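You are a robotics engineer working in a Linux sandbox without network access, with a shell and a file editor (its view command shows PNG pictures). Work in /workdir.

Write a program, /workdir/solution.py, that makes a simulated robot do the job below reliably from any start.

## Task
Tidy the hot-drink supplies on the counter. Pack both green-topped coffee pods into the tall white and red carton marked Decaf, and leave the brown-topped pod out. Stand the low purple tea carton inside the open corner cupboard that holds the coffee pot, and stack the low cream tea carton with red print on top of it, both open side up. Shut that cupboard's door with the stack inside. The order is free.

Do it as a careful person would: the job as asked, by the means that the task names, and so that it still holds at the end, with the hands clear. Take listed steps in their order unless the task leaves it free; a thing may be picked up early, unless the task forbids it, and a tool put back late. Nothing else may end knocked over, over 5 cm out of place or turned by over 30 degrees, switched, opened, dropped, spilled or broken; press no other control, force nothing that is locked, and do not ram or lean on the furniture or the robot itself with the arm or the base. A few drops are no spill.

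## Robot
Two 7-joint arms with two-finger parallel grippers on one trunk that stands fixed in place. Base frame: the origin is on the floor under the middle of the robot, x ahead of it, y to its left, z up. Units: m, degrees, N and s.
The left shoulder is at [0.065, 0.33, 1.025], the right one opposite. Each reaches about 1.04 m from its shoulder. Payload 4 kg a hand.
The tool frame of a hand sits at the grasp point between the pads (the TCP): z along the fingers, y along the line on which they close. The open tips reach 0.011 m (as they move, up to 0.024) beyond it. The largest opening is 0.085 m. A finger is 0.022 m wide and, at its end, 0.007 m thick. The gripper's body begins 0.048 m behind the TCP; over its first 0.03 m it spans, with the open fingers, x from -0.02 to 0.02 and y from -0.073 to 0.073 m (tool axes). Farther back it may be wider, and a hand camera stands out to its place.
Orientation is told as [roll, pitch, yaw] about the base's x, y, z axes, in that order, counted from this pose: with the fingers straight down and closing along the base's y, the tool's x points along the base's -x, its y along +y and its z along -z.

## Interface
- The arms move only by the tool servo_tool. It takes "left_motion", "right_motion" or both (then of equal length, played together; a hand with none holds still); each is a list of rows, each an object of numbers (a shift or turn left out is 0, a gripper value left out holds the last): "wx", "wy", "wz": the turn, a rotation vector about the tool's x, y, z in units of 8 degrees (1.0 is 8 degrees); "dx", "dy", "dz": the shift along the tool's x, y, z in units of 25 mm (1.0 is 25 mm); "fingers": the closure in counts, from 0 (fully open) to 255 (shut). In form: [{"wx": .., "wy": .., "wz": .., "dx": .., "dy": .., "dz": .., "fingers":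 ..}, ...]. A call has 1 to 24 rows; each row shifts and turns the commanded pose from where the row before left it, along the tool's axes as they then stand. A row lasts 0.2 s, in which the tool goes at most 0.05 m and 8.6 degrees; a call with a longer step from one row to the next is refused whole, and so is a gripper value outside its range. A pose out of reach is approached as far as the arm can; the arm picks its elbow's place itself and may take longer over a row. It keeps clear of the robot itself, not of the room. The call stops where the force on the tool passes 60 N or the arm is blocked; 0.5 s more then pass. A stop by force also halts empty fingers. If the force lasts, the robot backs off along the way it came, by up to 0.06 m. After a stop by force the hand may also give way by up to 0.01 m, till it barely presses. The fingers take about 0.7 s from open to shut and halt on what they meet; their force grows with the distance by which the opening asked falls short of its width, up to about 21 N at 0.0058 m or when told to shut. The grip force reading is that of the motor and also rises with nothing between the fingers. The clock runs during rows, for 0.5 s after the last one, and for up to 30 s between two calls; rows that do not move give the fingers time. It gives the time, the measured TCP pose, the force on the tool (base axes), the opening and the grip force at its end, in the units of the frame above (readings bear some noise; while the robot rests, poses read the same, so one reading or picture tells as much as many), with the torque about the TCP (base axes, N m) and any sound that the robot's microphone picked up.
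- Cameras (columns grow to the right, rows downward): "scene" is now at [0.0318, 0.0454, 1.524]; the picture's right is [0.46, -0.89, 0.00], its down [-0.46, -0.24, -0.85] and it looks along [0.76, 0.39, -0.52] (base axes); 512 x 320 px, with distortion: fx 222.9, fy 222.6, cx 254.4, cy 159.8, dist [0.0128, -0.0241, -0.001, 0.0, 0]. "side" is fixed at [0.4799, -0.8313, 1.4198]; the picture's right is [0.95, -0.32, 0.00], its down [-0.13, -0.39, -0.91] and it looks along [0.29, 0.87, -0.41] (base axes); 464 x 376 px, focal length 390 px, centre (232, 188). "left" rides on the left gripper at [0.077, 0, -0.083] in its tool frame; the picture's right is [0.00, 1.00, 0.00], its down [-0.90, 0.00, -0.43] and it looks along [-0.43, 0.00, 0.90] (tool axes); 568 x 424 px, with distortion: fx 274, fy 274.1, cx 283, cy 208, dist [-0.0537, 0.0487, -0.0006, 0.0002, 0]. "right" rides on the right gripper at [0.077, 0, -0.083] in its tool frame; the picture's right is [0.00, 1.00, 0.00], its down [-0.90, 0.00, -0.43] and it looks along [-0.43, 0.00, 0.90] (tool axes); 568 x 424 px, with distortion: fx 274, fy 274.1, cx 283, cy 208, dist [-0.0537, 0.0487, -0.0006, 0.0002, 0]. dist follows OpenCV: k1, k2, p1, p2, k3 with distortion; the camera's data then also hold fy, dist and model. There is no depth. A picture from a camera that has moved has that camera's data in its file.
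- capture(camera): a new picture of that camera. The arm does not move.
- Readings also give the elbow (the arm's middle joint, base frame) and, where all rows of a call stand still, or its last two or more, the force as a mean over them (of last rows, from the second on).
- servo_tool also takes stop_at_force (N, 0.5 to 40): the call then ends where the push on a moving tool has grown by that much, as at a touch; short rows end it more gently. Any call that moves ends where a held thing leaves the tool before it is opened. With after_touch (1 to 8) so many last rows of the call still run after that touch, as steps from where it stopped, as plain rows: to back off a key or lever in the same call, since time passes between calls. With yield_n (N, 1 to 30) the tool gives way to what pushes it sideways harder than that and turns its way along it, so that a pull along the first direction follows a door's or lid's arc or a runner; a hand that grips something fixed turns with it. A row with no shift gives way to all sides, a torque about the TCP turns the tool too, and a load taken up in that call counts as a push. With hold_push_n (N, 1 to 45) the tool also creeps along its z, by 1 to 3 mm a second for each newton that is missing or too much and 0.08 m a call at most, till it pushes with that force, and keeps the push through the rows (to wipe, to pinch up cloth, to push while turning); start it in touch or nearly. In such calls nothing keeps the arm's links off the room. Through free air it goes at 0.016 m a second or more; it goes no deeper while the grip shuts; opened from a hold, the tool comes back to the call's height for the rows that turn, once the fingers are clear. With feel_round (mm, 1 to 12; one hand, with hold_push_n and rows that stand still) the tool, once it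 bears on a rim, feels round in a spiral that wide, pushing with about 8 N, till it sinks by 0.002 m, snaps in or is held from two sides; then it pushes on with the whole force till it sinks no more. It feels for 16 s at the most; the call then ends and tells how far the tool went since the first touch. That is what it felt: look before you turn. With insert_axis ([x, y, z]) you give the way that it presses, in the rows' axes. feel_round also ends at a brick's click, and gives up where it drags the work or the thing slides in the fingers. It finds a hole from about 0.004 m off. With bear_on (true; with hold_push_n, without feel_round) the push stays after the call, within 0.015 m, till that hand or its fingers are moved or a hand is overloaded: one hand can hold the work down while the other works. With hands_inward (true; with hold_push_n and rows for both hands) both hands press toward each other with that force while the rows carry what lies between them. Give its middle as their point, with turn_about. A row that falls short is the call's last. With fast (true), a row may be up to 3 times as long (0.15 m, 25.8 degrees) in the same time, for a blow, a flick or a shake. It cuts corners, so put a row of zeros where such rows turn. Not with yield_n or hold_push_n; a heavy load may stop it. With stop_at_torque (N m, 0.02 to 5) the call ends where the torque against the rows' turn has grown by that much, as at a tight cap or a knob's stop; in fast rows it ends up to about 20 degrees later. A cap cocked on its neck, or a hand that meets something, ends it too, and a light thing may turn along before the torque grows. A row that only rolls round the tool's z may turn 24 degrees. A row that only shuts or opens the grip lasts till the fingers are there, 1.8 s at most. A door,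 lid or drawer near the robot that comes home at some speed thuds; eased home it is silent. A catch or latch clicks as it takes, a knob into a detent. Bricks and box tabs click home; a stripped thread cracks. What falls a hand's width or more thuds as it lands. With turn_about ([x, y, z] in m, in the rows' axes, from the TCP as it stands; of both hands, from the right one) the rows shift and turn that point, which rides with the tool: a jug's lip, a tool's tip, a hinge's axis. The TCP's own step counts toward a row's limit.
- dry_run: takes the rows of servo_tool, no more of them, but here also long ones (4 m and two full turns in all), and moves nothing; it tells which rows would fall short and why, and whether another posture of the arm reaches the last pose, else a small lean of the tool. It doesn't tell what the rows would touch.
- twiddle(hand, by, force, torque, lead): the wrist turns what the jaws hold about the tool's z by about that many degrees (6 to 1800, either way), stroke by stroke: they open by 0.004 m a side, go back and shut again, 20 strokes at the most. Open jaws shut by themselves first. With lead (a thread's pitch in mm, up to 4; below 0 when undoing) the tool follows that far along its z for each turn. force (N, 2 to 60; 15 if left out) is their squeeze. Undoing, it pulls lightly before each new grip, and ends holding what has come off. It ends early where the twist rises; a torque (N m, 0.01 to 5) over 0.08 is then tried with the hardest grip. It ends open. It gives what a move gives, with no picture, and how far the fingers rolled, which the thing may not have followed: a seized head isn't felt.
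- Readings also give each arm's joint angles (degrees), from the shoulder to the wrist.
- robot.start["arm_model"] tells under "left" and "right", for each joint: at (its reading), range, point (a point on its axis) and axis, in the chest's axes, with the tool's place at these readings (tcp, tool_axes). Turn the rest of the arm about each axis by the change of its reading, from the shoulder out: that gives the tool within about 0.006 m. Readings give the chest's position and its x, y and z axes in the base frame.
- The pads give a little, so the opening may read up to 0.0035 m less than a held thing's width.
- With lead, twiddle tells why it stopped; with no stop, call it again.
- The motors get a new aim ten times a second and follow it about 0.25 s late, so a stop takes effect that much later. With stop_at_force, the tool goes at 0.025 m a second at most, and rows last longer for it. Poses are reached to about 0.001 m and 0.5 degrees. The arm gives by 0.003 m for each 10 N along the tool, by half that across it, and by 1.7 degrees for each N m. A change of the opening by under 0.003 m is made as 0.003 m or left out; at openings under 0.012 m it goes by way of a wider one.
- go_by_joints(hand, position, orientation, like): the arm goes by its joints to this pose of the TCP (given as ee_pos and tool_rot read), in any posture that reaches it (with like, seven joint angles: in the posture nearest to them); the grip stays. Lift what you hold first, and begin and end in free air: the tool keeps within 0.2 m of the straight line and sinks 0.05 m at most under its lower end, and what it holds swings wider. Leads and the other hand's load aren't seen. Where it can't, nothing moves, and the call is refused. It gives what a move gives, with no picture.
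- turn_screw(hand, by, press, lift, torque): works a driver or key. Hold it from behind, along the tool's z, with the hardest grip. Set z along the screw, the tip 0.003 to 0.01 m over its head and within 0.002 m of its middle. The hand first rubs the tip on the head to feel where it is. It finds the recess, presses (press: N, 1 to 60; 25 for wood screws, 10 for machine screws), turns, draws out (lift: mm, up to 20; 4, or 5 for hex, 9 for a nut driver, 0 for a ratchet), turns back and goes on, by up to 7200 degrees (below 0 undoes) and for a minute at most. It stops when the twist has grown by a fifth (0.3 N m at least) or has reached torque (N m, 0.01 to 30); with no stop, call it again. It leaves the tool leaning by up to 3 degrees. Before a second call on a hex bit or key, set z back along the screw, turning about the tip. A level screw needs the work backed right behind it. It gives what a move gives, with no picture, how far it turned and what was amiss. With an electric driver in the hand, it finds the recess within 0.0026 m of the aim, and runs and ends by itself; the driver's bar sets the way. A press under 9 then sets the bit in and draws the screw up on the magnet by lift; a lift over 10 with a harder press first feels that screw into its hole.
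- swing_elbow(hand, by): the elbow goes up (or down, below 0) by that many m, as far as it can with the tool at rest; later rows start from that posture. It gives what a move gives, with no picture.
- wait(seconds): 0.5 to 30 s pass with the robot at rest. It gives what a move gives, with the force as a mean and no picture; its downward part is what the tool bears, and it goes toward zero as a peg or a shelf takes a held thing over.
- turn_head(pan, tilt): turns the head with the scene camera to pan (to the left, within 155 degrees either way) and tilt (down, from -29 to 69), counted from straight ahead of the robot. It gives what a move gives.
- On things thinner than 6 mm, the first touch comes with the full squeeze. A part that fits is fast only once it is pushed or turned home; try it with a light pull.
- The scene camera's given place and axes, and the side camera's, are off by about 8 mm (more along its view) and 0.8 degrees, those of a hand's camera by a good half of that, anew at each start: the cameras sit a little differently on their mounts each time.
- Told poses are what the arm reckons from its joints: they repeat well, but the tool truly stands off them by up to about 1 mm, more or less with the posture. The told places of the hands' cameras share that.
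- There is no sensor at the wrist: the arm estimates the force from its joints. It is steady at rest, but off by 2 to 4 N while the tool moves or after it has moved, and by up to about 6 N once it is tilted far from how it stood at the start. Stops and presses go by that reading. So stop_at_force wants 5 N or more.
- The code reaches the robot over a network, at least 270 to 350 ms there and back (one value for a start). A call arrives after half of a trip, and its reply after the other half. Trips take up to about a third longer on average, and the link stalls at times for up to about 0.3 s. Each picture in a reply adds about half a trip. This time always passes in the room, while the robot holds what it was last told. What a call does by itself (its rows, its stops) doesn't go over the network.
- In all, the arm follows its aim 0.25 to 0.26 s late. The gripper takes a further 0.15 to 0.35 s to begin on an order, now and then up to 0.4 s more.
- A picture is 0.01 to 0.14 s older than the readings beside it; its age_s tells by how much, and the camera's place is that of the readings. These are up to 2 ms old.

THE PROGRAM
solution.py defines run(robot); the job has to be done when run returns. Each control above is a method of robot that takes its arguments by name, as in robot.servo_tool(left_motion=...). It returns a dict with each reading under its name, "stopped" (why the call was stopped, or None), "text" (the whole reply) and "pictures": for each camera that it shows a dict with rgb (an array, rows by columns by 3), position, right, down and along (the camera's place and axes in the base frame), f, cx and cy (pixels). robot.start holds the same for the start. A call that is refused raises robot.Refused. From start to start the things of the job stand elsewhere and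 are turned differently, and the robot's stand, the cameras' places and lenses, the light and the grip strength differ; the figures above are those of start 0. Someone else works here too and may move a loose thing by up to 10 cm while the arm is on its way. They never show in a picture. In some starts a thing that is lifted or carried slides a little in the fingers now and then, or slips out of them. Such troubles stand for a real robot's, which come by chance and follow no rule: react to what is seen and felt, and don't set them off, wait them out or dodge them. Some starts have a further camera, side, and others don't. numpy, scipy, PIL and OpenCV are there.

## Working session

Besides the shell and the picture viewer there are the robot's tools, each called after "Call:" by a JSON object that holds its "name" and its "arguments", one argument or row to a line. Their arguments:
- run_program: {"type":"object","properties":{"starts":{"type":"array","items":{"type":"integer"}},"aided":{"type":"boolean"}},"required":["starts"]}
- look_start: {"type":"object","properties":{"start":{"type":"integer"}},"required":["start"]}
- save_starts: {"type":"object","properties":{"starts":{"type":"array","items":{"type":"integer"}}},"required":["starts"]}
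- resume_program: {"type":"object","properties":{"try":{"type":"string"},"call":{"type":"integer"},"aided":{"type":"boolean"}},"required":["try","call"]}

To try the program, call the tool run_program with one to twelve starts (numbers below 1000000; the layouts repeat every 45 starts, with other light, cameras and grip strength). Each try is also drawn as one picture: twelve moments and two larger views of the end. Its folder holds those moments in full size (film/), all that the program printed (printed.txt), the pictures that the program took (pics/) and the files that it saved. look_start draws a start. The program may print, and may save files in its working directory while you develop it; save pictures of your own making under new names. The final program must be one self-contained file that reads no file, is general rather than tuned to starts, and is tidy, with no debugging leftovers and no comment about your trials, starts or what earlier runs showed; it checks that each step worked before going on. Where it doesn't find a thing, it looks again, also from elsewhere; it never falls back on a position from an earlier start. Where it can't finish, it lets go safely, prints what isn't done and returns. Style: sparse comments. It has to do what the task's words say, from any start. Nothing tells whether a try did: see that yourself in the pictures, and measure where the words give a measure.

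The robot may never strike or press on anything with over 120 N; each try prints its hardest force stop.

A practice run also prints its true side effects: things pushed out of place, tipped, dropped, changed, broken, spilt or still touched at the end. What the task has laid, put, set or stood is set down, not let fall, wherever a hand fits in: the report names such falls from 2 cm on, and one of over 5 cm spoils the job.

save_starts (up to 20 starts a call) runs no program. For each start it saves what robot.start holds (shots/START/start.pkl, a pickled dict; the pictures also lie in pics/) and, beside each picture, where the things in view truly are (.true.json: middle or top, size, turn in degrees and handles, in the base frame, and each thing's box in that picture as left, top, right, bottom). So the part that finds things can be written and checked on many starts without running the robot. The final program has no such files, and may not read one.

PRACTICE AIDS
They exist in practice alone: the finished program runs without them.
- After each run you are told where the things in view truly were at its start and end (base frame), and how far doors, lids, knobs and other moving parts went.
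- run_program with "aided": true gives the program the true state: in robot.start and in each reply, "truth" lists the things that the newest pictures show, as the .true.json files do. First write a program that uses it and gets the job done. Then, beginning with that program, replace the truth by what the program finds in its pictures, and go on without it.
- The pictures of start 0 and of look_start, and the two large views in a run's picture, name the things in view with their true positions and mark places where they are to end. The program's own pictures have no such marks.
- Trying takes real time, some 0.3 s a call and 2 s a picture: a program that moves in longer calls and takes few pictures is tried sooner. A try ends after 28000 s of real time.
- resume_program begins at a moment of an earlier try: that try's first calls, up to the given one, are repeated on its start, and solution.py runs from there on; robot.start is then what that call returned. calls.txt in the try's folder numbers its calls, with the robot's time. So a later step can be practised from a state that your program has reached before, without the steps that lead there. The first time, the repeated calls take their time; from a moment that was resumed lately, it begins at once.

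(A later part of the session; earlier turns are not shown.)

```bash
cd /workdir; cat src/g_job.py
```

```text
class Mover:
    """Takes the arms from place to place, and their cameras to where they can see."""

    def __init__(self, body, scene, planner):
        self.body, self.scene, self.planner = body, scene, planner

    def travel(self, hand, way, space, path, by_joints):
        """Leads the hand along the path if the arm can trail after it, else goes joint by joint."""
        body, trace = self.body, space.arm.trace(path, 0.022, 0.09)
        end, least, strain = space.track(path[:1], [trace])
        wanted, stopped = min(0.02, space.room(path).min() - 0.004), None
        if not by_joints and least[0] > wanted and strain[0] < 1 and self.planner.works_from(hand, way, end[0]):
            stopped = body.follow(hand, trace)
        else:
            for q in space.corners(path):
                stopped = body.swing(hand, q)
                if stopped or abs(body.posture(hand) - q).max() > 0.25:
                    break
        if stopped and "nothing moved" not in stopped:
            raise Failed(f"the {hand} arm was {stopped}")
        return self.planner.works_from(hand, way, body.posture(hand))

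    def glide(self, hand, goal, step=0.015):
        stopped = self.body.glide(hand, goal, step)
        if stopped:
            raise Failed(f"the {hand} hand was {stopped}")

    def touch(self, hand, goal, force, step=0.005):
        """Goes toward the goal until something is in the way; tells how far short of it that was."""
        if self.body.glide(hand, goal, step, stop_at_force=force) is None:
            return None
        return self.body.pose(hand).gap(goal)[0]

    def reach(self, hand, ways):
        """Takes the empty hand to the start of the first way that it can get to."""
        space, tries = self.planner.space(hand, self.body.opening(hand), actual=True), 0
        for way, margin in itertools.product(ways[:4], (0.03, 0.02, 0.012, 0.012)):
            path = space.route(self.body.posture(hand), way.first, margin)
            if path is None and margin < 0.02 and not tries:
                path = way.path
            if path is not None:
                if self.travel(hand, way, space, path, tries % 2):
                    return way
                tries += 1
        raise Failed(f"there is no free way for the {hand} arm")

    def rise(self, hand):
        """Takes the hand up and back from whatever lies round it."""
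        tool, q = self.body.pose(hand), self.body.posture(hand)[None]
        space = self.planner.space(hand, self.body.opening(hand), actual=True)
        space.loose = []
        for up, back in ((0.1, 0.03), (0.065, 0.08), (0.035, 0.12)):
            legs = [tool.shifted(up * UP), tool.shifted(up * UP - back * ahead_of(tool))]
            if space.track(q, [legs])[1][0] > min(0.005, space.room(q)[0] - 0.003):
                for leg in legs:
                    self.body.glide(hand, leg)
                return

    def park(self, hand):
        planner = self.planner
        if planner.parkings[hand] and abs(self.body.posture(hand) - planner.rests[hand]).max() > 0.05:
            self.reach(hand, planner.parkings[hand])
            planner.rests[hand] = self.body.posture(hand)

    def view(self, target, facing, pitch, distance=0.4):
        """A picture of the target, taken as nearly from the given direction as an arm can."""
        options = [(ways[0].cost, hand, ways) for hand in HANDS
                   for ways in [self.planner.viewpoints(hand, target, facing, distance, np.radians(pitch))] if ways]
        for _, hand, ways in sorted(options, key=lambda option: option[0]):
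            try:
                self.park(other_hand(hand))
                self.reach(hand, ways)
            except Failed as failure:
                print(failure)
                continue
            self.body.set_jaws(hand, FULL_OPENING)
            return [self.scene.look(hand)]
        return []

    def survey(self, stations):
        worktop = self.scene.room.worktop
        return [view for x, y, z, swerve, pitch in stations
                for view in self.view(worktop((x, y, COUNTER_Z + z)), worktop.yaw + np.radians(swerve), pitch)]

    def view_cupboard(self):
        cupboard = self.scene.room.cupboard
        return [view for swerve, x in ((25, 0.03), (-5, 0.0))
                for view in self.view(cupboard((x, -0.04, 0.99)), cupboard.yaw + np.radians(swerve), 15)]


class Handler(Mover):
    """Picks things up and sets them down."""
    held = None

    def squeeze(self, hand, grip):
        """Shuts the jaws in small steps, so that they hold firmly without crushing."""
        body = self.body
        if grip.widths[1] < 0.012:
            return body.set_jaws(hand, 0)
        for opening in np.arange(min(body.asked[hand] - 0.0034, grip.widths[1]), grip.widths[0] - 0.008, -0.0034):
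            body.set_jaws(hand, opening)
            # The force peaks briefly at the first touch, before the jaws are set any tighter than the thing.
            if body.grip_force(hand) > 10.5 and body.opening(hand) > opening + 0.002:
                return

    def holds(self, hand, grip):
        return self.body.grip_force(hand) > 2.5 and grip.widths[0] < self.body.opening(hand) < grip.widths[1]

    def disturbed(self, hand, thing, refine):
        planned, views = thing.pose, [self.scene.look(hand)]
        return self.scene.follow_up(views, thing, refine) | self.scene.watch(views, thing) or planned.gap(thing.pose)[1] > 0.15

    def pick(self, hand, thing, way):
        """Takes hold of the thing and lifts it; gives up without a touch if things are not where they were."""
        body, scene, grip = self.body, self.scene, way.aim
        seat = grip.tool.inv() * thing.pose
        body.set_jaws(hand, grip.jaws)
        self.reach(hand, [way])
        if self.disturbed(hand, thing, True):
            return False
        stand_off, above, tool, lifted = pick_poses(thing.pose * seat.inv())
        self.glide(hand, above)
        try:
            if self.disturbed(hand, thing, False):
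                self.glide(hand, stand_off)
                return False
            if self.touch(hand, tool, 10) is not None:
                raise Failed(f"the fingers met something on their way to the {thing.name}")
            view = scene.look(hand)
            if scene.follow_up([view], thing, False):
                raise Failed(f"the {thing.name} is not between the fingers")
            marks, seat = imprint(view, thing), body.pose(hand).inv() * thing.pose
            self.squeeze(hand, grip)
            if not self.holds(hand, grip):
                raise Failed(f"the jaws did not close properly on the {thing.name}")
        except Failed:
            body.set_jaws(hand, grip.jaws)
            self.rise(hand)
            raise
        self.held = Hold(hand, thing, grip, marks, seat, seat, seat)
        self.glide(hand, lifted, 0.01)
        return True

    def check_hold(self, may_tilt=False):
        """Updates where the held thing sits between the fingers; gives the picture with it blanked out."""
        held, body = self.held, self.body
        hand, thing = held.hand, held.thing
        tool = body.pose(hand)
        thing.pose = tool * held.seat
        if not self.holds(hand, held.grip):
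            raise Failed(f"the {thing.name} has slipped out of the fingers")
        if body.grip_force(hand) < 8:
            self.squeeze(hand, held.grip)
        view = self.scene.look(hand)
        seen, score = track(held.marks, view, tool, held.seen)
        if score > 0.13:
            held.seen, pose = seen, tool * seen
            level = turn(np.cross(pose.R[:, 2], thing.pose.R[:, 2]))
            thing.pose = Pose(pose.p, thing.pose.R) if thing.is_pod else Pose(tool.p + level @ (pose.p - tool.p), level @ pose.R)
            held.seat = tool.inv() * thing.pose
        slid, tilted = held.taken.gap(held.seat)[0] > 0.018, held.taken.gap(held.seen)[1] > 0.16
        if not (thing.is_pod or may_tilt) and (slid or tilted or score < 0.1):
            raise Failed(f"the {thing.name} has shifted in the fingers")
        view.hide((tool * held.seen)(SHAPES[thing.kind].points))
        return [view]

    def bring(self, goal, planned=None):
        """Carries the held thing to the goal's stand-off."""
        body, hand, thing, tries = self.body, self.held.hand, self.held.thing, 0
        for way in (way for near in (planned, body.posture(hand)) if near is not None
                    for way in self.planner.places(hand, thing, body.pose(hand), goal, near)[:3]):
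            thing.pose = body.pose(hand) * self.held.seat
            space, path = self.planner.carry(hand, thing, body.pose(hand), body.posture(hand), way.first)
            if path is not None:
                if self.travel(hand, way, space, path, tries % 2):
                    return way
                tries += 1
        raise Failed(f"there is no way to carry the {thing.name}")

    def glance(self):
        """Turns the hand aside for a picture past the carton that it holds."""
        hand, thing = self.held.hand, self.held.thing
        tool = self.body.pose(hand)
        space = self.planner.space(hand, FULL_OPENING, [thing], thing.balls(tool))
        for angle in np.radians((-28, 28, -18, 18)):
            aside = spun(tool, tool.p, angle)
            if space.track(self.body.posture(hand)[None], [[aside]])[1][0] > 0.01:
                self.glide(hand, aside)
                views = self.check_hold()
                self.glide(hand, tool)
                return views
        return []

    def descend(self, hand, tool, beyond):
        """Lowers the hand until something bears it; tells how far above the tool's pose, or None if nothing did."""
        for force in (5, 8):
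            short = self.touch(hand, tool.shifted(-beyond * UP), force, 0.004)
            if short is None or short < beyond + 0.004:
                break
        return None if short is None else short - beyond

    def place(self, goal, planned):
        held, body, scene = self.held, self.body, self.scene
        hand, thing = held.hand, held.thing
        scene.watch(self.check_hold(), thing)
        for _ in range(4):
            way, before, planned = self.bring(goal, planned), goal.frame, None
            views = self.check_hold() + (self.glance() if goal.hidden else [])
            moved = scene.watch(views, thing, goal.support)
            if goal.support:
                scene.follow_up(views, goal.support)
            spot = goal.frame * before.inv() * way.aim
            stand_off, above, tool, clear = goal.poses(spot * held.seat.inv())
            shift, twist = way.poses[2].gap(tool)
            if not moved and shift < 0.015 and twist < 0.15:
                break
        else:
            raise Failed(f"the {thing.name} could not be lined up")
        self.glide(hand, above, 0.012)
        try:
            views = self.check_hold(may_tilt=True)
            if goal.support and not goal.hidden and scene.follow_up(views, goal.support, False):
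                raise Failed(f"the {goal.support.name} has been moved")
            stand_off, above, tool, clear = goal.poses(spot * held.seat.inv())
            self.glide(hand, above)
            short = self.descend(hand, tool, 0.03 if goal.rests else 0)
            if short is None and goal.rests and self.holds(hand, held.grip):
                raise Failed(f"nothing bears the {thing.name}")
            if short is not None and short > (0.02 if goal.rests else 0.008):
                raise Failed(f"the {thing.name} met something before it was down")
            if not goal.rests and scene.follow_up(self.check_hold(), goal.support, False):
                raise Failed(f"the {goal.support.name} has been moved")
        except Failed:
            for pose in (above.shifted(0.012 * UP), stand_off):
                body.glide(hand, pose, 0.012)
            raise
        thing.pose = spot
        body.set_jaws(hand, held.grip.jaws if goal.rests else goal.jaws)
        self.held = None
        self.glide(hand, clear)
        self.glide(hand, Pose(np.r_[stand_off.p[:2], clear.p[2]], clear.R))

    def let_go(self):
        """Sets down whatever is still held, on free worktop, and takes the hand away."""
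        if self.held is None:
            return
        held, body, planner = self.held, self.body, self.planner
        hand, thing = held.hand, held.thing
        thing.pose = body.pose(hand) * held.seat
        if self.holds(hand, held.grip) and not planner.free_below(thing):
            try:
                self.bring(OnWorktop(self.scene, planner.refuges(thing)))
            except Failed as failure:
                print(failure)
        thing.pose = body.pose(hand) * held.seat
        if self.holds(hand, held.grip):
            self.descend(hand, body.pose(hand).shifted((COUNTER_Z + thing.size[2] / 2 - thing.pose.p[2]) * UP), 0.03)
        self.held = None
        body.set_jaws(hand, held.grip.jaws)
        self.rise(hand)
        self.scene.lose(thing)


class Job(Handler):
    def __init__(self, robot):
        body = Body(robot)
        scene = Scene(body)
        super().__init__(body, scene, Planner(body, scene))
        self.packed, self.shut = 0, False

    def get_bearings(self):
        """Finds the furniture and calibrates the cameras; gives the pictures of the worktop and the cupboard."""
        body, scene = self.body, self.scene
        views = scene.views({camera: picture for camera, picture in body.robot.start["pictures"].items() if camera != "side"})
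        for angle in (0.5, -1.0, None):
            if scene.locate_room(views):
                break
            if angle is None:
                raise Failed("the cupboard could not be found")
            for hand in HANDS:
                self.glide(hand, spun(body.pose(hand), body.pose(hand).p, angle))
                views.append(scene.look(hand))
        self.planner.choose_rests()
        around = self.survey(STATIONS)
        scene.settle_room(views + around)
        inside = self.view_cupboard()
        scene.settle_room(inside)
        return around + inside

    def missing(self):
        scene = self.scene
        return ([kind + " carton" for kind in ("purple", "cream", "decaf") if not scene.find(kind)]
                + ["green pod"] * (2 - self.packed - len(scene.all("green"))))

    def take_stock(self, views):
        self.scene.take_stock(views, 2 - self.packed)
        if self.missing() or not self.scene.find("brown"):
            self.scene.take_stock(views + self.survey(MORE_STATIONS), 2 - self.packed)
        self.packed = min(self.packed, 2 - len(self.scene.all("green")))

    def stack_stands(self):
        purple, cream = self.scene.find("purple"), self.scene.find("cream")
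        return purple and cream and self.scene.on_shelf(purple) and self.scene.on_shelf(cream) and self.scene.stacked(cream, purple)

    def left_to_do(self):
        """The things that are not yet where they belong, each with its goal if that is ready."""
        scene = self.scene
        todo = [(pod, IntoDecaf(scene)) for pod in scene.all("green") if scene.find("decaf")]
        purple, cream = scene.find("purple"), scene.find("cream")
        if purple and not scene.on_shelf(purple):
            if cream and cream.pose.p[2] > purple.top[2]:
                return todo + [(cream, None)]
            return todo + [(purple, OnShelf(scene, self.planner.stack_headings()))] + ([(cream, None)] if cream else [])
        return todo + ([(cream, OnPurple(scene))] if purple and cream and not self.stack_stands() else [])

    def next_move(self, todo):
        """A move straight to a goal, or else to a place from which the goal can be reached."""
        planner = self.planner
        for thing, goal in todo:
            plan = goal and planner.transfer(thing, planner.firm_grips, goal)
            if plan:
                return thing, goal, plan
        for thing, goal in todo:
            stations = planner.stations(thing, goal or OnShelf(self.scene, [0]))
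            plan = stations and planner.transfer(thing, planner.any_grips, OnWorktop(self.scene, stations))
            if plan:
                return thing, OnWorktop(self.scene, stations), plan
        return None

    def move(self, thing, goal, plan):
        scene, (hand, way) = self.scene, plan
        self.park(other_hand(hand))
        if not self.pick(hand, thing, way):
            return
        self.place(goal, way.sequel)
        views = [scene.look(hand)]
        if goal.rests:
            scene.follow_up(views, thing)
            return
        scene.things.remove(thing)
        self.packed += 1
        stray = scene.stray_pod(views)
        if stray:
            scene.things.append(stray)
            self.packed -= 1
        scene.follow_up(views, goal.support)

    def tidy(self):
        self.take_stock(self.get_bearings())
        checked, dead_ends = True, 0
        for _ in range(36):
            todo = self.left_to_do()
            if checked and not todo:
                break
            move = self.next_move(todo)
            if move:
                checked = False
                try:
                    self.move(*move)
                    continue
                except Failed as failure:
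                    print(failure)
                    self.let_go()
            elif todo:
                dead_ends += 1
                if dead_ends > 3:
                    break
            self.take_stock(self.survey(STATIONS) + self.view_cupboard())
            checked = True
        if self.stack_stands():
            self.shut_door()

    def push_door(self):
        body, room = self.body, self.scene.room
        for hand in HANDS:
            self.park(hand)
        hand, way = self.planner.door_stroke()
        stroke = way.aim
        body.set_jaws(hand, 0)
        self.reach(hand, [way])
        self.glide(hand, stroke.pose(room, stroke.start, 0.012), 0.008)
        body.sounds = ""
        angles = np.arange(stroke.start, max(stroke.end, np.radians(7)), -np.radians(1.5))
        stopped = body.follow(hand, [stroke.pose(room, angle) for angle in angles])
        for force in (12, 24, 42) if stroke.end == 0 and not stopped else ():
            if "click" not in body.sounds:
                self.touch(hand, stroke.pose(room, 0, -0.025), force, 0.003)
        room.door_angle = min(np.linspace(0, stroke.start, 100), key=lambda angle: stroke.pose(room, angle).gap(body.pose(hand))[0])
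        body.glide(hand, stroke.pose(room, room.door_angle, 0.06))

    def shut_door(self):
        room = self.scene.room
        for _ in range(5):
            try:
                self.push_door()
            except Failed as failure:
                print(failure)
            pushed = room.door_angle
            views = self.view(room.cupboard((0, -0.04, 0.99)), room.cupboard.yaw + 0.2, 15)
            seen = self.scene.door_angle(views) if views else pushed
            room.door_angle = seen if seen is not None else pushed if pushed > 0.6 else DOOR_OPEN
            self.shut = max(pushed, room.door_angle) < 0.05
            if self.shut:
                return

    def finish(self):
        """Clears the hands and says what is not done."""
        try:
            self.let_go()
            for hand in self.planner.rests:
                self.park(hand)
        except (Failed, self.body.robot.Refused) as failure:
            print(failure)
        undone = [f"the {name} was not found" for name in self.missing()]
        undone += ["a green pod is not in the Decaf carton"] * (2 - self.packed)
        undone += [] if self.stack_stands() else ["the tea cartons are not stacked in the cupboard"]
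        undone += [] if self.shut else ["the cupboard's door is not shut"]
        print("Not done: " + "; ".join(undone) if undone else "Done.")


def run(robot):
    job = Job(robot)
    try:
        job.tidy()
    except (Failed, robot.Refused) as failure:
        print(failure)
    finally:
        job.finish()
```

```bash
cd /workdir; cat src/a_geom.py src/b_arm.py
```

```text
"""Packs the decaf pods, stacks the tea cartons in the corner cupboard and shuts its door."""
import itertools
from dataclasses import dataclass
from functools import cached_property

import cv2
import numpy as np
from scipy import ndimage
from scipy.optimize import least_squares
from scipy.spatial.transform import Rotation

HANDS = ("left", "right")
UP = np.array([0.0, 0.0, 1.0])
FINGERS_DOWN = np.diag([-1.0, 1.0, -1.0])
FULL_OPENING = 0.085
LIFT = 0.045
CAMERA_AT = np.array([0.077, 0.0, -0.083])
SIGHT = np.array([-0.28, 0.0, 0.96])

COUNTER_Z = 0.89
SHELF_Z = 0.91
TEA_SIZE = np.array([0.14, 0.066, 0.078])
DECAF_SIZE = np.array([0.078, 0.078, 0.15])
POD_SIZE = np.array([0.049, 0.049, 0.04])
LID_RADIUS = 0.0232
GRANITE_TINT = np.array([1.1, 1.0, 0.78])
EDGE_UNIT = 1 / 3000
SURE = 1.3

# The cupboard's frame: origin under the middle of its sill, x into it, y to the left.
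OPENING_Y = (-0.175, 0.17)
OPENING_TOP = 1.29
HINGE = (-0.016, 0.188)
DOOR_WIDTH = 0.376
DOOR_FACES = (-0.003, 0.017)
DOOR_Z = (0.897, 1.304)
DOOR_OPEN = np.radians(95)
STACK_SPOT = (0.105, -0.055)
# The worktop's frame: origin at the right end of the diagonal edge, x toward the tiled wall.
WORKTOP = (-0.37, -0.146, -np.pi / 4)
WORKTOP_OUTLINE = np.array([(0, -0.733), (0, 0), (-0.28, 0.28), (-0.95, 0.28), (-0.95, 0.87), (0.02, 0.87),
                            (0.02, 0.5), (0.315, 0.2), (0.597, 0.2), (0.597, -0.733)])
# Places to look at, in the worktop's frame: x, y, height, and the hand's swerve and pitch in degrees.
STATIONS = [(0.2, -0.12, 0, -30, 40), (0.38, -0.35, 0.06, -35, 15), (0.2, -0.5, 0, -25, 40), (0.42, -0.55, 0.08, -10, 15),
            (0.2, -0.55, 0, 15, 40), (0.38, -0.3, 0.06, 25, 15), (0.2, -0.15, 0, 35, 40)]
MORE_STATIONS = [(0.5, -0.15, 0, -10, 25), (0.45, -0.6, 0, -45, 35), (0.5, -0.55, 0, 10, 45), (0.1, -0.35, 0, 0, 60),
                 (0.35, -0.3, 0, 0, 55), (0.3, 0.05, 0, 10, 40), (0.0, 0.3, 0, 45, 45)]


class Failed(Exception):
    """A step did not work out."""


def other_hand(hand):
    return HANDS[1 - HANDS.index(hand)]


def heading(angle):
    return np.array([np.cos(angle), np.sin(angle), 0.0])


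def bearing(vector):
    return np.arctan2(vector[1], vector[0])


def wrap(angle, period=2 * np.pi):
    return (angle + period / 2) % period - period / 2


def turn(rotvec):
    return Rotation.from_rotvec(rotvec).as_matrix()


def rotvec_of(matrix):
    return Rotation.from_matrix(matrix).as_rotvec()


def aim(yaw, pitch, roll=0.0):
    """Tool axes for fingers that point along yaw and pitch below level, with the camera on top."""
    z = heading(yaw) * np.cos(pitch) - UP * np.sin(pitch)
    y = heading(yaw - np.pi / 2)
    return np.column_stack([np.cross(y, z), y, z]) @ turn(UP * roll)


class Pose:
    def __init__(self, p, R):
        self.p, self.R = np.asarray(p, float), np.asarray(R, float)

    @staticmethod
    def flat(x, y, yaw, z=0.0):
        return Pose((x, y, z), turn(UP * yaw))

    @property
    def yaw(self):
        return bearing(self.R[:, 0])

    def __call__(self, points):
        return np.asarray(points, float) @ self.R.T + self.p

    def __mul__(self, other):
        return Pose(self(other.p), self.R @ other.R)

    def inv(self):
        return Pose(-self.p @ self.R, self.R.T)

    def shifted(self, by):
        return Pose(self.p + by, self.R)

    def gap(self, other):
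        return np.linalg.norm(other.p - self.p), np.linalg.norm(rotvec_of(self.R.T @ other.R))

    def steps_to(self, other, shift, angle):
        distance, twist = self.gap(other)
        n = max(1, int(np.ceil(max(distance / shift, twist / angle))))
        w = rotvec_of(self.R.T @ other.R)
        return [Pose(self.p + (other.p - self.p) * k / n, self.R @ turn(w * k / n)) for k in range(1, n + 1)]


def block(frame, xs, ys, zs, rounding=0.0):
    """An upright obstacle as a row: centre, yaw, half sizes, radius of its upright edges."""
    low, high = np.transpose([xs, ys, zs])
    return np.r_[frame((low + high) / 2), frame.yaw, (high - low) / 2 - [rounding, rounding, 0], rounding]


def post(centre, radius, half_height):
    return np.r_[centre, 0, 0, 0, half_height, radius]


def clearance(blocks, centres, radii):
    """The least gap between each set of balls (..., n, 3) and the blocks."""
    x, y, z = np.moveaxis(np.asarray(centres, np.float32), -1, 0)
    least = np.full(x.shape, 9, np.float32)
    for cx, cy, cz, yaw, hx, hy, hz, rounding in np.asarray(blocks, np.float32):
        c, s = np.cos(yaw), np.sin(yaw)
        u = abs((x - cx) * c + (y - cy) * s) - hx
        v = abs((y - cy) * c - (x - cx) * s) - hy
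        flat = np.hypot(np.maximum(u, 0), np.maximum(v, 0)) + np.minimum(np.maximum(u, v), 0) - rounding
        w = abs(z - cz) - hz
        np.minimum(least, np.hypot(np.maximum(flat, 0), np.maximum(w, 0)) + np.minimum(np.maximum(flat, w), 0), out=least)
    return (least - radii).min(-1)


class Room:
    """The fitted furniture, placed by where the cupboard is seen to be."""

    def __init__(self, cupboard, door_angle=DOOR_OPEN):
        self.cupboard = cupboard
        self.worktop = cupboard * Pose.flat(*WORKTOP)
        self.door_angle = door_angle

    def door(self, angle=None):
        """The door's frame: x from the hinge to the free edge, y toward its inner face."""
        return self.cupboard * Pose.flat(*HINGE, -np.pi / 2 - (self.door_angle if angle is None else angle))

    def door_blocks(self, angle=None):
        door = self.door(angle)
        return [block(door, (0, DOOR_WIDTH), DOOR_FACES, DOOR_Z),
                block(door, (0.322, 0.358), (-0.04, 0), (0.98, 1.02))]

    def blocks(self):
        c, w = self.cupboard, self.worktop
        return [block(c, (0, 0.45), (-0.2, 0.2), (0.8, SHELF_Z)),
                block(c, (0, 0.45), (OPENING_Y[1], 0.3), (0.8, 1.35)),
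                block(c, (0, 0.45), (-0.225, OPENING_Y[0]), (0.8, 1.35)),
                block(c, (0.19, 0.45), (-0.02, 0.2), (0.8, 1.12)),
                block(c, (-0.022, 0.45), (-0.225, 0.3), (OPENING_TOP, 2.2)),
                block(c, (-0.06, 0), (-0.24, -0.14), (1.33, 1.37)),
                block(w, (0.315, 0.7), (0.195, 0.23), (0.8, 1.35)),
                block(w, (0.595, 0.9), (-2, 0.6), (0.5, 2.2)),
                block(w, (0.29, 0.7), (-0.36, 0.2), (1.295, 2.2)),
                block(w, (0.03, 0.7), (-1.5, -0.76), (0.5, 0.93)),
                block(w, (0.1, 0.7), (-1.5, -0.75), (1.59, 2.2)),
                block(w, (-0.7, -0.1), (0.32, 0.9), (1.31, 1.72)),
                block(w, (-0.265, -0.225), (0.27, 0.33), (1.36, 1.66)),
                block(w, (-1.0, 0.03), (0.465, 0.9), (1.295, 2.2))]

    def inset(self, points):
        """How far each point lies within the worktop's outline."""
        outline = np.float32(WORKTOP_OUTLINE)
        local = self.worktop.inv()(points).reshape(-1, 3)
        return np.array([cv2.pointPolygonTest(outline, (float(x), float(y)), True) for x, y, _ in local])


class Thing:
    """A loose thing; its pose lies at its middle, with z toward its lid or open side."""

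    def __init__(self, kind, pose):
        self.kind, self.pose = kind, pose
        self.is_pod = kind in ("green", "brown")
        self.name = kind + (" pod" if self.is_pod else " carton")
        self.size = POD_SIZE if self.is_pod else DECAF_SIZE if kind == "decaf" else TEA_SIZE

    @property
    def upright(self):
        return self.pose.R[2, 2] > 0.9

    @property
    def top(self):
        return self.pose(UP * self.size[2] / 2)

    @property
    def outline(self):
        return self.pose(SHAPES[self.kind].points)

    def block(self):
        if self.is_pod:
            return post(self.pose.p, *((0.0245, 0.02) if self.upright else (0.031, 0.026)))
        level = np.argmin(abs(self.pose.R[2]))
        frame = Pose.flat(*self.pose.p[:2], bearing(self.pose.R[:, level]), self.pose.p[2])
        half = abs(frame.R.T @ self.pose.R) @ self.size / 2
        return block(frame, *np.c_[-half, half])

    def balls(self, tool):
        """Its shape as balls in the frame of the tool that holds it."""
        if self.is_pod:
            local = np.array([(0, 0, 0.003, 0.025)])
        else:
            reach = self.size / 2 - 0.012
            local = np.array([(*(reach * (x, y, z)), 0.014) for x in np.linspace(-1, 1, 5) for y in (-1, 1) for z in (-1, 1)]
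                             + [(x, 0, 0, 0.033) for x in (-0.037, 0, 0.037)])
        return np.c_[(tool.inv() * self.pose)(local[:, :3]), local[:, 3]]


def hand_balls(opening):
    """The wrist, gripper and hand camera as balls (x, y, z, radius) in the tool's frame."""
    tip = 0.011 + 0.013 * np.sqrt(max(0.0, 1 - opening / FULL_OPENING))
    balls = [(0, 0, z, 0.041) for z in (-0.26, -0.22, -0.18, -0.14, -0.11)]
    balls += [(0.082, 0, -0.096, 0.033), (-0.043, 0, -0.118, 0.024), (0, 0, -0.074, 0.026)]
    for side in (-1, 1):
        y = side * opening / 2
        balls += [(0.06, side * 0.024, -0.157, 0.03), (0, side * 0.044, -0.076, 0.026),
                  (0, y + side * 0.012, tip - 0.06, 0.02), (0, y + side * 0.006, tip - 0.036, 0.013)]
        balls += [(x, y + side * 0.0035, z, 0.0055) for x in (-0.007, 0.007) for z in (tip - 0.004, tip - 0.017)]
    return np.array(balls)


class Arm:
    """Kinematics of one arm; every method takes a batch of postures."""

    def __init__(self, start, hand):
        model = start["arm_model"][hand]
        chest = Pose(start["chest position"], np.transpose(start["chest axes"]))
        self.at, self.limits = np.radians(model["at"]), np.radians(model["range"]).T
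        self.points = chest(model["point"])
        self.axes = model["axis"] @ chest.R.T
        self.axes /= np.linalg.norm(self.axes, axis=1, keepdims=True)
        self.skews = np.array([np.cross(np.eye(3), axis) for axis in self.axes])
        self.tool = chest * Pose(model["tcp"], Rotation.from_matrix(np.transpose(model["tool_axes"])).as_matrix())
        self.shoulder = np.r_[self.points[0, :2], self.points[1, 2]]
        self.random = np.random.default_rng(0)

    def forward(self, q):
        change = np.atleast_2d(q) - self.at
        n = len(change)
        sin, versin = np.sin(change)[..., None, None], 1 - np.cos(change)[..., None, None]
        R, t = np.tile(np.eye(3), (n, 1, 1)), np.zeros((n, 3))
        points, axes = np.empty((2, n, 7, 3))
        for i, K in enumerate(self.skews):
            points[:, i], axes[:, i] = R @ self.points[i] + t, R @ self.axes[i]
            R = R @ (np.eye(3) + sin[:, i] * K + versin[:, i] * (K @ K))
            t = points[:, i] - R @ self.points[i]
        return R @ self.tool.p + t, R @ self.tool.R, points, axes

    def pose(self, q):
        p, R, _, _ = self.forward(q)
        return Pose(p[0], R[0])

    def converge(self, q, error, rows, iterations):
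        """Damped least-norm steps on the chosen rows of the tool's shift and turn."""
        q = np.array(q, float, ndmin=2)
        weight = np.array([1, 1, 1, 0.3, 0.3, 0.3])[rows]
        for k in range(iterations + 1):
            p, R, points, axes = self.forward(q)
            e = error(p, R)[:, rows] * weight
            if k == iterations:
                return q, np.linalg.norm(e, axis=1)
            Jt = np.concatenate([np.cross(axes, p[:, None] - points), axes], 2)[..., rows] * weight
            step = (Jt @ np.linalg.solve(Jt.transpose(0, 2, 1) @ Jt + 2e-4 * np.eye(len(rows)), e[..., None]))[..., 0]
            step *= 0.45 / np.maximum(0.45, abs(step).max(1, keepdims=True))
            q = np.clip(q + step, self.limits[0] + 0.04, self.limits[1] - 0.04)

    def solve(self, p, R, q, iterations):
        def error(at, axes):
            return np.c_[p - at, rotvec_of(R @ axes.transpose(0, 2, 1))]
        return self.converge(q, error, list(range(6)), iterations)

    def level(self, q, up, z):
        """The nearest postures that keep the tool's vector up upright, with the tool at height z."""
        def error(at, axes):
            return np.c_[(z - at[:, 2])[:, None] * UP, np.cross(axes @ up, UP)]
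        return self.converge(q, error, [2, 3, 4], 6)

    def postures(self, poses, near, count):
        """Postures that reach the poses, with the index of the pose that each reaches."""
        index = np.repeat(np.arange(len(poses)), count)
        p, R = np.array([pose.p for pose in poses])[index], np.array([pose.R for pose in poses])[index]
        out = p - 0.3 * R[:, :, 2] - self.shoulder
        seeds = self.random.normal([0, 0.3, 0, 1.5, 0, 0.5, 0], [0.7, 0.4, 0.8, 0.3, 1.3, 0.8, 1.0], (len(p), 7))
        seeds[:, 0] += np.arctan2(out[:, 1], out[:, 0]) * np.sign(self.axes[0, 2])
        seeds[::count] = near
        within = np.linalg.norm(out, axis=1) < 0.76
        if not within.any():
            return seeds[:0], index[:0]
        q, error = self.solve(p[within], R[within], np.clip(seeds[within], *self.limits), 22)
        return q[error < 3e-4], index[within][error < 3e-4]

    def link_balls(self, points):
        upper = points[:, None, 1] + np.linspace(0.3, 1, 5)[:, None] * (points[:, None, 3] - points[:, None, 1])
        fore = points[:, None, 3] + np.linspace(0.2, 1, 5)[:, None] * (points[:, None, 5] - points[:, None, 3])
        return np.concatenate([upper, fore], 1), np.array([0.06, 0.055, 0.06, 0.065, 0.072, 0.06, 0.05, 0.045, 0.05, 0.056])

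    def balls(self, q, opening):
        p, R, points, _ = self.forward(q)
        centres, radii = self.link_balls(points)
        hand = hand_balls(opening)
        return np.r_[np.c_[centres[0], radii], np.c_[Pose(p[0], R[0])(hand[:, :3]), hand[:, 3]]]

    def blocks(self, q):
        """This arm as an obstacle for the other one."""
        p, R, points, _ = self.forward(q)
        centres, radii = self.link_balls(points)
        hand = Pose(p[0], R[0])([(0, 0, -0.23), (0.025, 0, -0.16), (0.035, 0, -0.09), (0, 0, -0.03)])
        return [post(c, r, r) for c, r in zip([*centres[0], *hand], [*radii, 0.05, 0.08, 0.085, 0.065])]

    def strain(self, q):
        """Grows near joint limits and singular postures."""
        slack = np.minimum(q - self.limits[0], self.limits[1] - q)
        return ((np.maximum(0, 1 - slack / 0.3) ** 2).sum(1) + 0.6 * np.maximum(0, 1 - abs(q[:, 5]) / 0.4)
                + np.maximum(0, 1 - q[:, 3] / 0.5))

    def trace(self, path, shift, angle):
        """The tool's poses along a path of postures, in even steps."""
        p, R, _, _ = self.forward(path)
        twists = np.linalg.norm(rotvec_of(R[:-1].transpose(0, 2, 1) @ R[1:]), axis=1)
        gone = np.r_[0, np.maximum(np.linalg.norm(np.diff(p, axis=0), axis=1) / shift, twists / angle).cumsum()]
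        marks = np.linspace(0, gone[-1], int(gone[-1]) + 2)[1:]
        return [Pose(*pose) for pose in zip(*self.forward(np.transpose([np.interp(marks, gone, joint) for joint in path.T]))[:2])]


class Space:
    """The room that one arm has: obstacles, the hand's shape and what it holds."""

    def __init__(self, arm, furniture, loose, opening, load=()):
        self.arm, self.furniture, self.loose = arm, furniture, loose
        self.hand = hand_balls(opening)
        self.tool = np.array([*self.hand, *load])

    def room(self, q):
        """The least gap of each posture, less what the furniture and the arm's links want besides."""
        p, R, points, _ = self.arm.forward(q)
        links, link_radii = self.arm.link_balls(points)
        tool = p[:, None] + self.tool[:, :3] @ R.transpose(0, 2, 1)
        centres, radii = np.concatenate([links, tool], 1), np.r_[link_radii + 0.008, self.tool[:, 3]]
        own = len(link_radii) + len(self.hand)
        trunk = [post(self.arm.shoulder - 0.14 * UP, 0.06, 0.2), post((-0.02, 0, 1.2), 0.11, 0.45)]
        folded = np.linalg.norm(tool[:, 2:8, None] - links[:, None, :4], axis=-1).min((1, 2)) - 0.11
        return np.min([clearance(self.furniture, centres, radii) - 0.008, clearance(self.loose, centres, radii),
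                       (centres[:, :own, 2] - radii[:own]).min(1) - COUNTER_Z + 0.004, folded,
                       clearance(trunk[:1], centres[:, 7:], radii[7:]), clearance(trunk[1:], centres, radii)], 0)

    def track(self, q, legs):
        """Follows straight legs (a list of poses for each posture); gives the ends, least room and strain."""
        least, strain = self.room(q), self.arm.strain(q)
        for goals in zip(*legs):
            p0, R0, _, _ = self.arm.forward(q)
            shift = np.array([goal.p for goal in goals]) - p0
            w = rotvec_of(R0.transpose(0, 2, 1) @ np.array([goal.R for goal in goals]))
            n = int(np.ceil(max(np.linalg.norm(shift, axis=1).max() / 0.02, np.linalg.norm(w, axis=1).max() / 0.1, 1)))
            for k in range(1, n + 1):
                q, error = self.arm.solve(p0 + shift * k / n, R0 @ turn(w * k / n), q, 3)
                least = np.minimum(least, np.where(error < 1e-3, self.room(q), -1))
                strain = np.maximum(strain, self.arm.strain(q))
        return q, least, strain

    def route(self, q0, q1, margin, up=None, over=None):
        """Postures from q0 to q1. With up, the load stays upright, and over(places, axes) tells where it may go."""
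        arm = self.arm
        ends, tips = self.room([q0, q1]) - 0.003, arm.forward([q0, q1])[0]

        def legs(starts, stops):
            starts, stops = np.broadcast_arrays(np.atleast_2d(starts), np.atleast_2d(stops))
            n = int(np.clip(abs(stops - starts).max() / 0.04, 4, 70))
            paths, good = np.linspace(starts, stops, n, axis=1), np.ones((len(starts), n), bool)
            if up is not None:
                heights = np.linspace(arm.forward(starts)[0][:, 2], arm.forward(stops)[0][:, 2], n, axis=1)
                upright, error = arm.level(paths.reshape(-1, 7), up, heights.ravel())
                paths[:, 1:-1], good = upright.reshape(paths.shape)[:, 1:-1], error.reshape(good.shape) < 0.006
                good[:, 1:] &= abs(np.diff(paths, axis=1)).max(2) < 0.3
            tcp, axes, _, _ = arm.forward(paths.reshape(-1, 7))
            wanted = np.minimum(margin, (ends + 0.15 * np.linalg.norm(tcp[:, None] - tips, axis=2)).min(1))
            free = (self.room(paths.reshape(-1, 7)) >= wanted) & (over(tcp, axes) if over else True)
            length = (abs(np.diff(paths, axis=1)).max(2) + 3 * np.linalg.norm(np.diff(tcp.reshape(-1, n, 3), axis=1), axis=2)).sum(1)
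            return paths, np.where((good & free.reshape(good.shape)).all(1), length, np.inf)

        def leaves(tree):
            return np.array([length for length, _ in tree]), np.array([path[-1] for _, path in tree])

        trees, tried = ([(0.0, q0[None])], [(0.0, q1[None])]), set()
        for spread in (0, 0.25, 0.5, 0.5, 0.7, 0.7, 0.9):
            share = np.clip(arm.random.uniform(-0.2, 1.2, (120, 1)), 0, 1)
            vias = q0 + share * (q1 - q0) + arm.random.normal(0, spread, (120, 7)) * arm.random.uniform(0.3, 1, (120, 1))
            vias = np.clip(vias, arm.limits[0] + 0.3, arm.limits[1] - 0.3)
            if up is not None:
                heights = tips[0, 2] + share[:, 0] * (tips[1, 2] - tips[0, 2]) + arm.random.uniform(0, 0.25 * spread, 120)
                vias = arm.level(vias, up, heights)[0]
            vias = vias[self.room(vias) > min(margin, ends.min())]
            for tree in trees if spread and len(vias) else ():
                gone, nodes = leaves(tree)
                parent = (0.5 * gone[:, None] + 2 * abs(nodes[:, None] - vias).max(2)).argmin(0)
                tree += [(gone[i] + length, np.vstack([tree[i][1], path]))
                         for i, path, length in zip(parent, *legs(nodes[parent], vias)) if length < np.inf]
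            (out, out_nodes), (back, back_nodes) = map(leaves, trees)
            guess = out[:, None] + 3 * abs(out_nodes[:, None] - back_nodes).max(2) + back
            pairs = [pair for pair in zip(*np.unravel_index(np.argsort(guess, axis=None)[:900], guess.shape)) if pair not in tried][:80]
            if pairs:
                tried.update(pairs)
                i, j = np.transpose(pairs)
                across, length = legs(out_nodes[i], back_nodes[j])
                k = np.argmin(out[i] + length + back[j])
                if length[k] < np.inf:
                    return np.vstack([trees[0][i[k]][1], across[k], trees[1][j[k]][1][::-1]])
        return None

    def corners(self, path):
        """Drops the postures that lie on the straight way between their neighbours."""
        kept, i = [], 0
        tcp = self.arm.forward(path)[0]
        while i < len(path) - 1:
            for j in range(len(path) - 1, i, -1):
                chord = path[j] - path[i]
                share = np.clip((path[i:j + 1] - path[i]) @ chord / (chord @ chord + 1e-12), 0, 1)
                straight = path[i] + share[:, None] * chord
                if abs(straight - path[i:j + 1]).max() < 0.05 and \
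                        abs(self.arm.forward(straight)[0] - tcp[i:j + 1]).max() < 0.007:
                    break
            kept.append(path[j])
            i = j
        return kept
```

```bash
cd /workdir; cat src/d1_body.py src/d2_scene.py src/f_goals.py
```

```text
class Body:
    """The robot's controls, with the latest readings."""

    def __init__(self, robot):
        self.robot = robot
        self.readings = dict(robot.start)
        self.arms = {hand: Arm(robot.start, hand) for hand in HANDS}
        self.asked = dict.fromkeys(HANDS, FULL_OPENING)
        self.sounds = ""

    def call(self, control, **arguments):
        reply = getattr(self.robot, control)(**arguments)
        self.readings.update(reply)
        self.sounds += str(reply.get("heard") or "")
        return reply

    def pose(self, hand):
        turned = Rotation.from_euler("xyz", self.readings[hand + "_tool_rot"], degrees=True)
        return Pose(self.readings[hand + "_ee_pos"], turned.as_matrix() @ FINGERS_DOWN)

    def posture(self, hand):
        return np.radians(self.readings[hand + "_joint angles"])

    def opening(self, hand):
        return self.readings[hand + "_opening"]

    def grip_force(self, hand):
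        return self.readings[hand + "_finger_force"]

    def follow(self, hand, poses, **options):
        """One row to each pose; tells why the arm was stopped, if it was."""
        rows, last = [], self.pose(hand)
        for pose in poses:
            step = last.inv() * pose
            values = np.r_[step.p / 0.025, np.degrees(rotvec_of(step.R)) / 8]
            rows.append(dict(zip(("dx", "dy", "dz", "wx", "wy", "wz"), map(float, values))))
            last = pose
        for first in range(0, len(rows), 24):
            stopped = self.call("servo_tool", **{hand + "_motion": rows[first:first + 24]}, **options)["stopped"]
            if stopped:
                return stopped
        return None

    def glide(self, hand, goal, step=0.015, **options):
        return self.follow(hand, self.pose(hand).steps_to(goal, step, 0.08), **options)

    def swing(self, hand, q, splits=3):
        """Goes straight in joint space, in halves where the whole way is refused."""
        pose = self.arms[hand].pose(q)
        angles = Rotation.from_matrix(pose.R @ FINGERS_DOWN).as_euler("xyz", degrees=True)
        try:
            stopped = self.call("go_by_joints", hand=hand, position=pose.p.tolist(), orientation=angles.tolist(),
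                                like=np.degrees(q).tolist())["stopped"]
        except self.robot.Refused as refusal:
            stopped = f"{refusal}; nothing moved"
        if stopped and "nothing moved" in stopped and splits:
            return self.swing(hand, (self.posture(hand) + q) / 2, splits - 1) or self.swing(hand, q, splits - 1)
        return stopped

    def set_jaws(self, hand, opening):
        if opening != self.asked[hand]:
            counts = np.interp(opening, (0, FULL_OPENING), (255, 0))
            self.call("servo_tool", **{hand + "_motion": [{"fingers": int(round(counts))}]})
            self.asked[hand] = opening


class Scene:
    """What the cameras have shown of the room and of the loose things in it."""

    def __init__(self, body):
        self.body, self.calibration = body, Calibration()
        self.room = self.finder = None
        self.things, self.unknown = [], []

    def views(self, pictures):
        body = self.body
        balls = np.vstack([body.arms[hand].balls(body.posture(hand), body.opening(hand)) for hand in HANDS])
        return [View(camera, picture, self.calibration.mount(camera), balls) for camera, picture in pictures.items()]

    def look(self, camera):
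        view = self.views({camera: self.body.call("capture", camera=camera)["pictures"][camera]})[0]
        if self.finder and sum(other.camera == camera for other in self.calibration.views) < 4:
            self.calibration.add([view], self.room)
        return view

    def locate_room(self, views):
        cupboard, score = fit_cupboard(views, guess_cupboard(views), 0.03)
        self.room = Room(cupboard)
        self.unknown = [block(self.room.worktop, (0, 0.6), (-0.73, 0.1), (0.8, 1.05))]
        return score > 0.13

    def settle_room(self, views):
        """Calibrates the cameras on these views and fits the furniture anew."""
        self.calibration.add([view for view in views if view.camera in HANDS], self.room)
        self.room = Room(fit_cupboard(self.calibration.views, [self.room.cupboard], 0.025)[0])
        self.finder = Finder(self.room)

    def lose(self, thing):
        """Keeps the arms away from where a thing may have fallen, until it is found again."""
        self.things.remove(thing)
        self.unknown.append(post((*thing.pose.p[:2], COUNTER_Z), 0.12, thing.size[2] + 0.005))

    def all(self, kind):
        return [thing for thing in self.things if thing.kind == kind]

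    def find(self, kind):
        return next(iter(self.all(kind)), None)

    def besides(self, thing):
        return [other for other in self.things if other is not thing]

    def on_shelf(self, carton):
        corners = self.room.cupboard.inv()(carton.outline)
        return corners[:, 0].min() > 0.008 and corners[:, 2].min() > SHELF_Z - 0.01

    @staticmethod
    def stacked(upper, lower):
        offset = lower.pose.inv() * upper.pose
        return (abs(offset.p - TEA_SIZE[2] * UP) < (0.02, 0.011, 0.01)).all() and abs(wrap(offset.yaw, np.pi)) < 0.15

    def seek(self, kind, views, others, region=None, tumbled=False):
        finds = [self.finder.search(kind, views, others, region, tumbled)]
        if kind == "cream" and self.find("purple"):
            finds.append(self.finder.refit(Thing(kind, self.find("purple").pose.shifted(TEA_SIZE[2] * UP)), views, others))
        found, merit = max(finds, key=lambda find: find[1])
        return found if merit > SURE else None

    def take_stock(self, views, pods_out):
        """Finds every thing afresh; pods_out is the number of green pods that should be lying about."""
        self.finder.granite.learn(views)
        fits = [self.finder.refit(thing, views, self.besides(thing)) for thing in self.things]
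        self.things = [thing for thing, merit in fits if merit > SURE]
        for kind, wanted in (("decaf", 1), ("purple", 1), ("cream", 1), ("brown", 1), ("green", 2)):
            for _ in range(wanted - len(self.all(kind))):
                found = self.seek(kind, views, self.things)
                if not found and kind == "green" and len(self.all(kind)) < pods_out and self.find("brown"):
                    found = self.seek(kind, views, self.things, tumbled=True)
                if not found:
                    break
                self.things.append(found)
        self.unknown = []

    def relocate(self, views, thing):
        """The pose at or near the known one at which the views show the thing best, and its merit."""
        others = self.besides(thing)
        found, merit = self.finder.refit(thing, views, others, 0.35)
        if merit < 3 * SURE:
            elsewhere, better = self.finder.search(thing.kind, views, others, (thing.pose.p, 0.14), not thing.upright)
            if better > max(2 * SURE, merit + SURE):
                return elsewhere.pose, better
        return found.pose, merit

    def follow_up(self, views, thing, refine=True):
        """Checks a thing that the next step depends on; tells whether it has been moved."""
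        pose, merit = self.relocate(views, thing)
        if merit < -0.3 * SURE:
            self.lose(thing)
            raise Failed(f"the {thing.name} is no longer where it was")
        moved = merit > SURE and pose.gap(thing.pose)[0] > 0.012
        if moved or refine and merit > SURE:
            thing.pose = pose
        return moved

    def watch(self, views, *skipped):
        """Tells whether any of the other things that are in plain sight has been moved."""
        moved = False
        for thing in self.things:
            plain = thing not in skipped and self.finder.unobstructed(thing, views, self.besides(thing), 0.5)
            if plain and self.finder.refit(thing, plain, self.besides(thing), 0.35)[1] < -0.3 * SURE:
                pose, merit = self.relocate(views, thing)
                if merit > 2 * SURE:
                    thing.pose, moved = pose, True
        return moved

    def door_angle(self, views):
        """The angle at which the door's outer face fits the views best, or None if it fits nowhere."""
        angles = np.radians(np.arange(0, 100, 0.5))
        doors = [self.room.door(angle) for angle in angles]
        scores = door_wire().scores(views, np.array([door.p for door in doors]), np.array([door.R for door in doors]), 1.5)
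        return angles[scores.argmax()] if scores.max() > 0.2 else None

    def stray_pod(self, views):
        """A green pod that lies on the Decaf carton's rim or next to it."""
        top = self.find("decaf").top
        on_rim, merit = max((self.finder.refit(Thing("green", Pose(top + z * UP, np.eye(3))), views, []) for z in (0.005, 0.02)),
                            key=lambda find: find[1])
        return on_rim if merit > 2.5 * SURE else self.seek("green", views, self.things, (top, 0.2))


class Goal:
    """Where a thing is to be let go. Its poses run: stand-off, above the spot, at it, hand withdrawn."""
    support, rests, hidden, jaws, stand_off = None, True, False, FULL_OPENING, 0.02

    def __init__(self, scene, centre):
        self.scene, self.centre = scene, centre

    @property
    def frame(self):
        return self.support.pose if self.support else self.scene.room.cupboard

    def within_reach(self, arm):
        return np.linalg.norm(self.centre - arm.shoulder) < 1.1

    def poses(self, tool):
        ahead = ahead_of(tool)
        return [tool.shifted(0.04 * UP - self.stand_off * ahead), tool.shifted(0.028 * UP), tool,
                tool.shifted(0.065 * UP - 0.02 * ahead)]


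class IntoDecaf(Goal):
    rests, jaws, stand_off = False, 0.062, 0.11

    def __init__(self, scene):
        self.support = scene.find("decaf")
        super().__init__(scene, self.support.top)

    def spots(self, pod):
        return [(Pose(self.support.top + 0.002 * UP, turn(UP * yaw) @ pod.pose.R), 0)
                for yaw in np.radians(np.arange(0, 360, 20))]

    def poses(self, tool):
        fingers, ahead = hand_balls(POD_SIZE[0])[-4:], ahead_of(tool)
        tool = tool.shifted(max(0, self.centre[2] + 0.003 - (tool(fingers[:, :3])[:, 2] - fingers[:, 3]).min()) * UP)
        return [tool.shifted(0.06 * UP - self.stand_off * ahead), tool.shifted(0.045 * UP), tool,
                tool.shifted(0.06 * UP - 0.02 * ahead)]


class OnShelf(Goal):
    stand_off = 0.19

    def __init__(self, scene, headings):
        super().__init__(scene, scene.room.cupboard((*STACK_SPOT, SHELF_Z + TEA_SIZE[2] / 2)))
        self.headings = headings

    def spots(self, carton):
        return [(Pose(self.centre, self.scene.room.cupboard.R @ turn(UP * (swerve + end))), abs(swerve))
                for swerve in self.headings for end in (0, np.pi)]


class OnPurple(Goal):
    hidden, stand_off = True, 0.19

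    def __init__(self, scene):
        self.support = scene.find("purple")
        super().__init__(scene, self.support.top)

    def spots(self, carton):
        return [(self.support.pose * Pose.flat(0, 0, end, TEA_SIZE[2]), 0) for end in (0, np.pi)]


class OnWorktop(Goal):
    def __init__(self, scene, choices):
        super().__init__(scene, choices[0][0].p)
        self.choices = choices

    def within_reach(self, arm):
        return True

    def spots(self, thing):
        turns = np.radians((0, 90, 180, 270) if thing.is_pod else (0, 180))
        tilt = thing.pose.R if thing.is_pod else np.eye(3)
        return [(Pose(spot.p, spot.R @ turn(UP * angle) @ tilt), cost) for spot, cost in self.choices for angle in turns]
```

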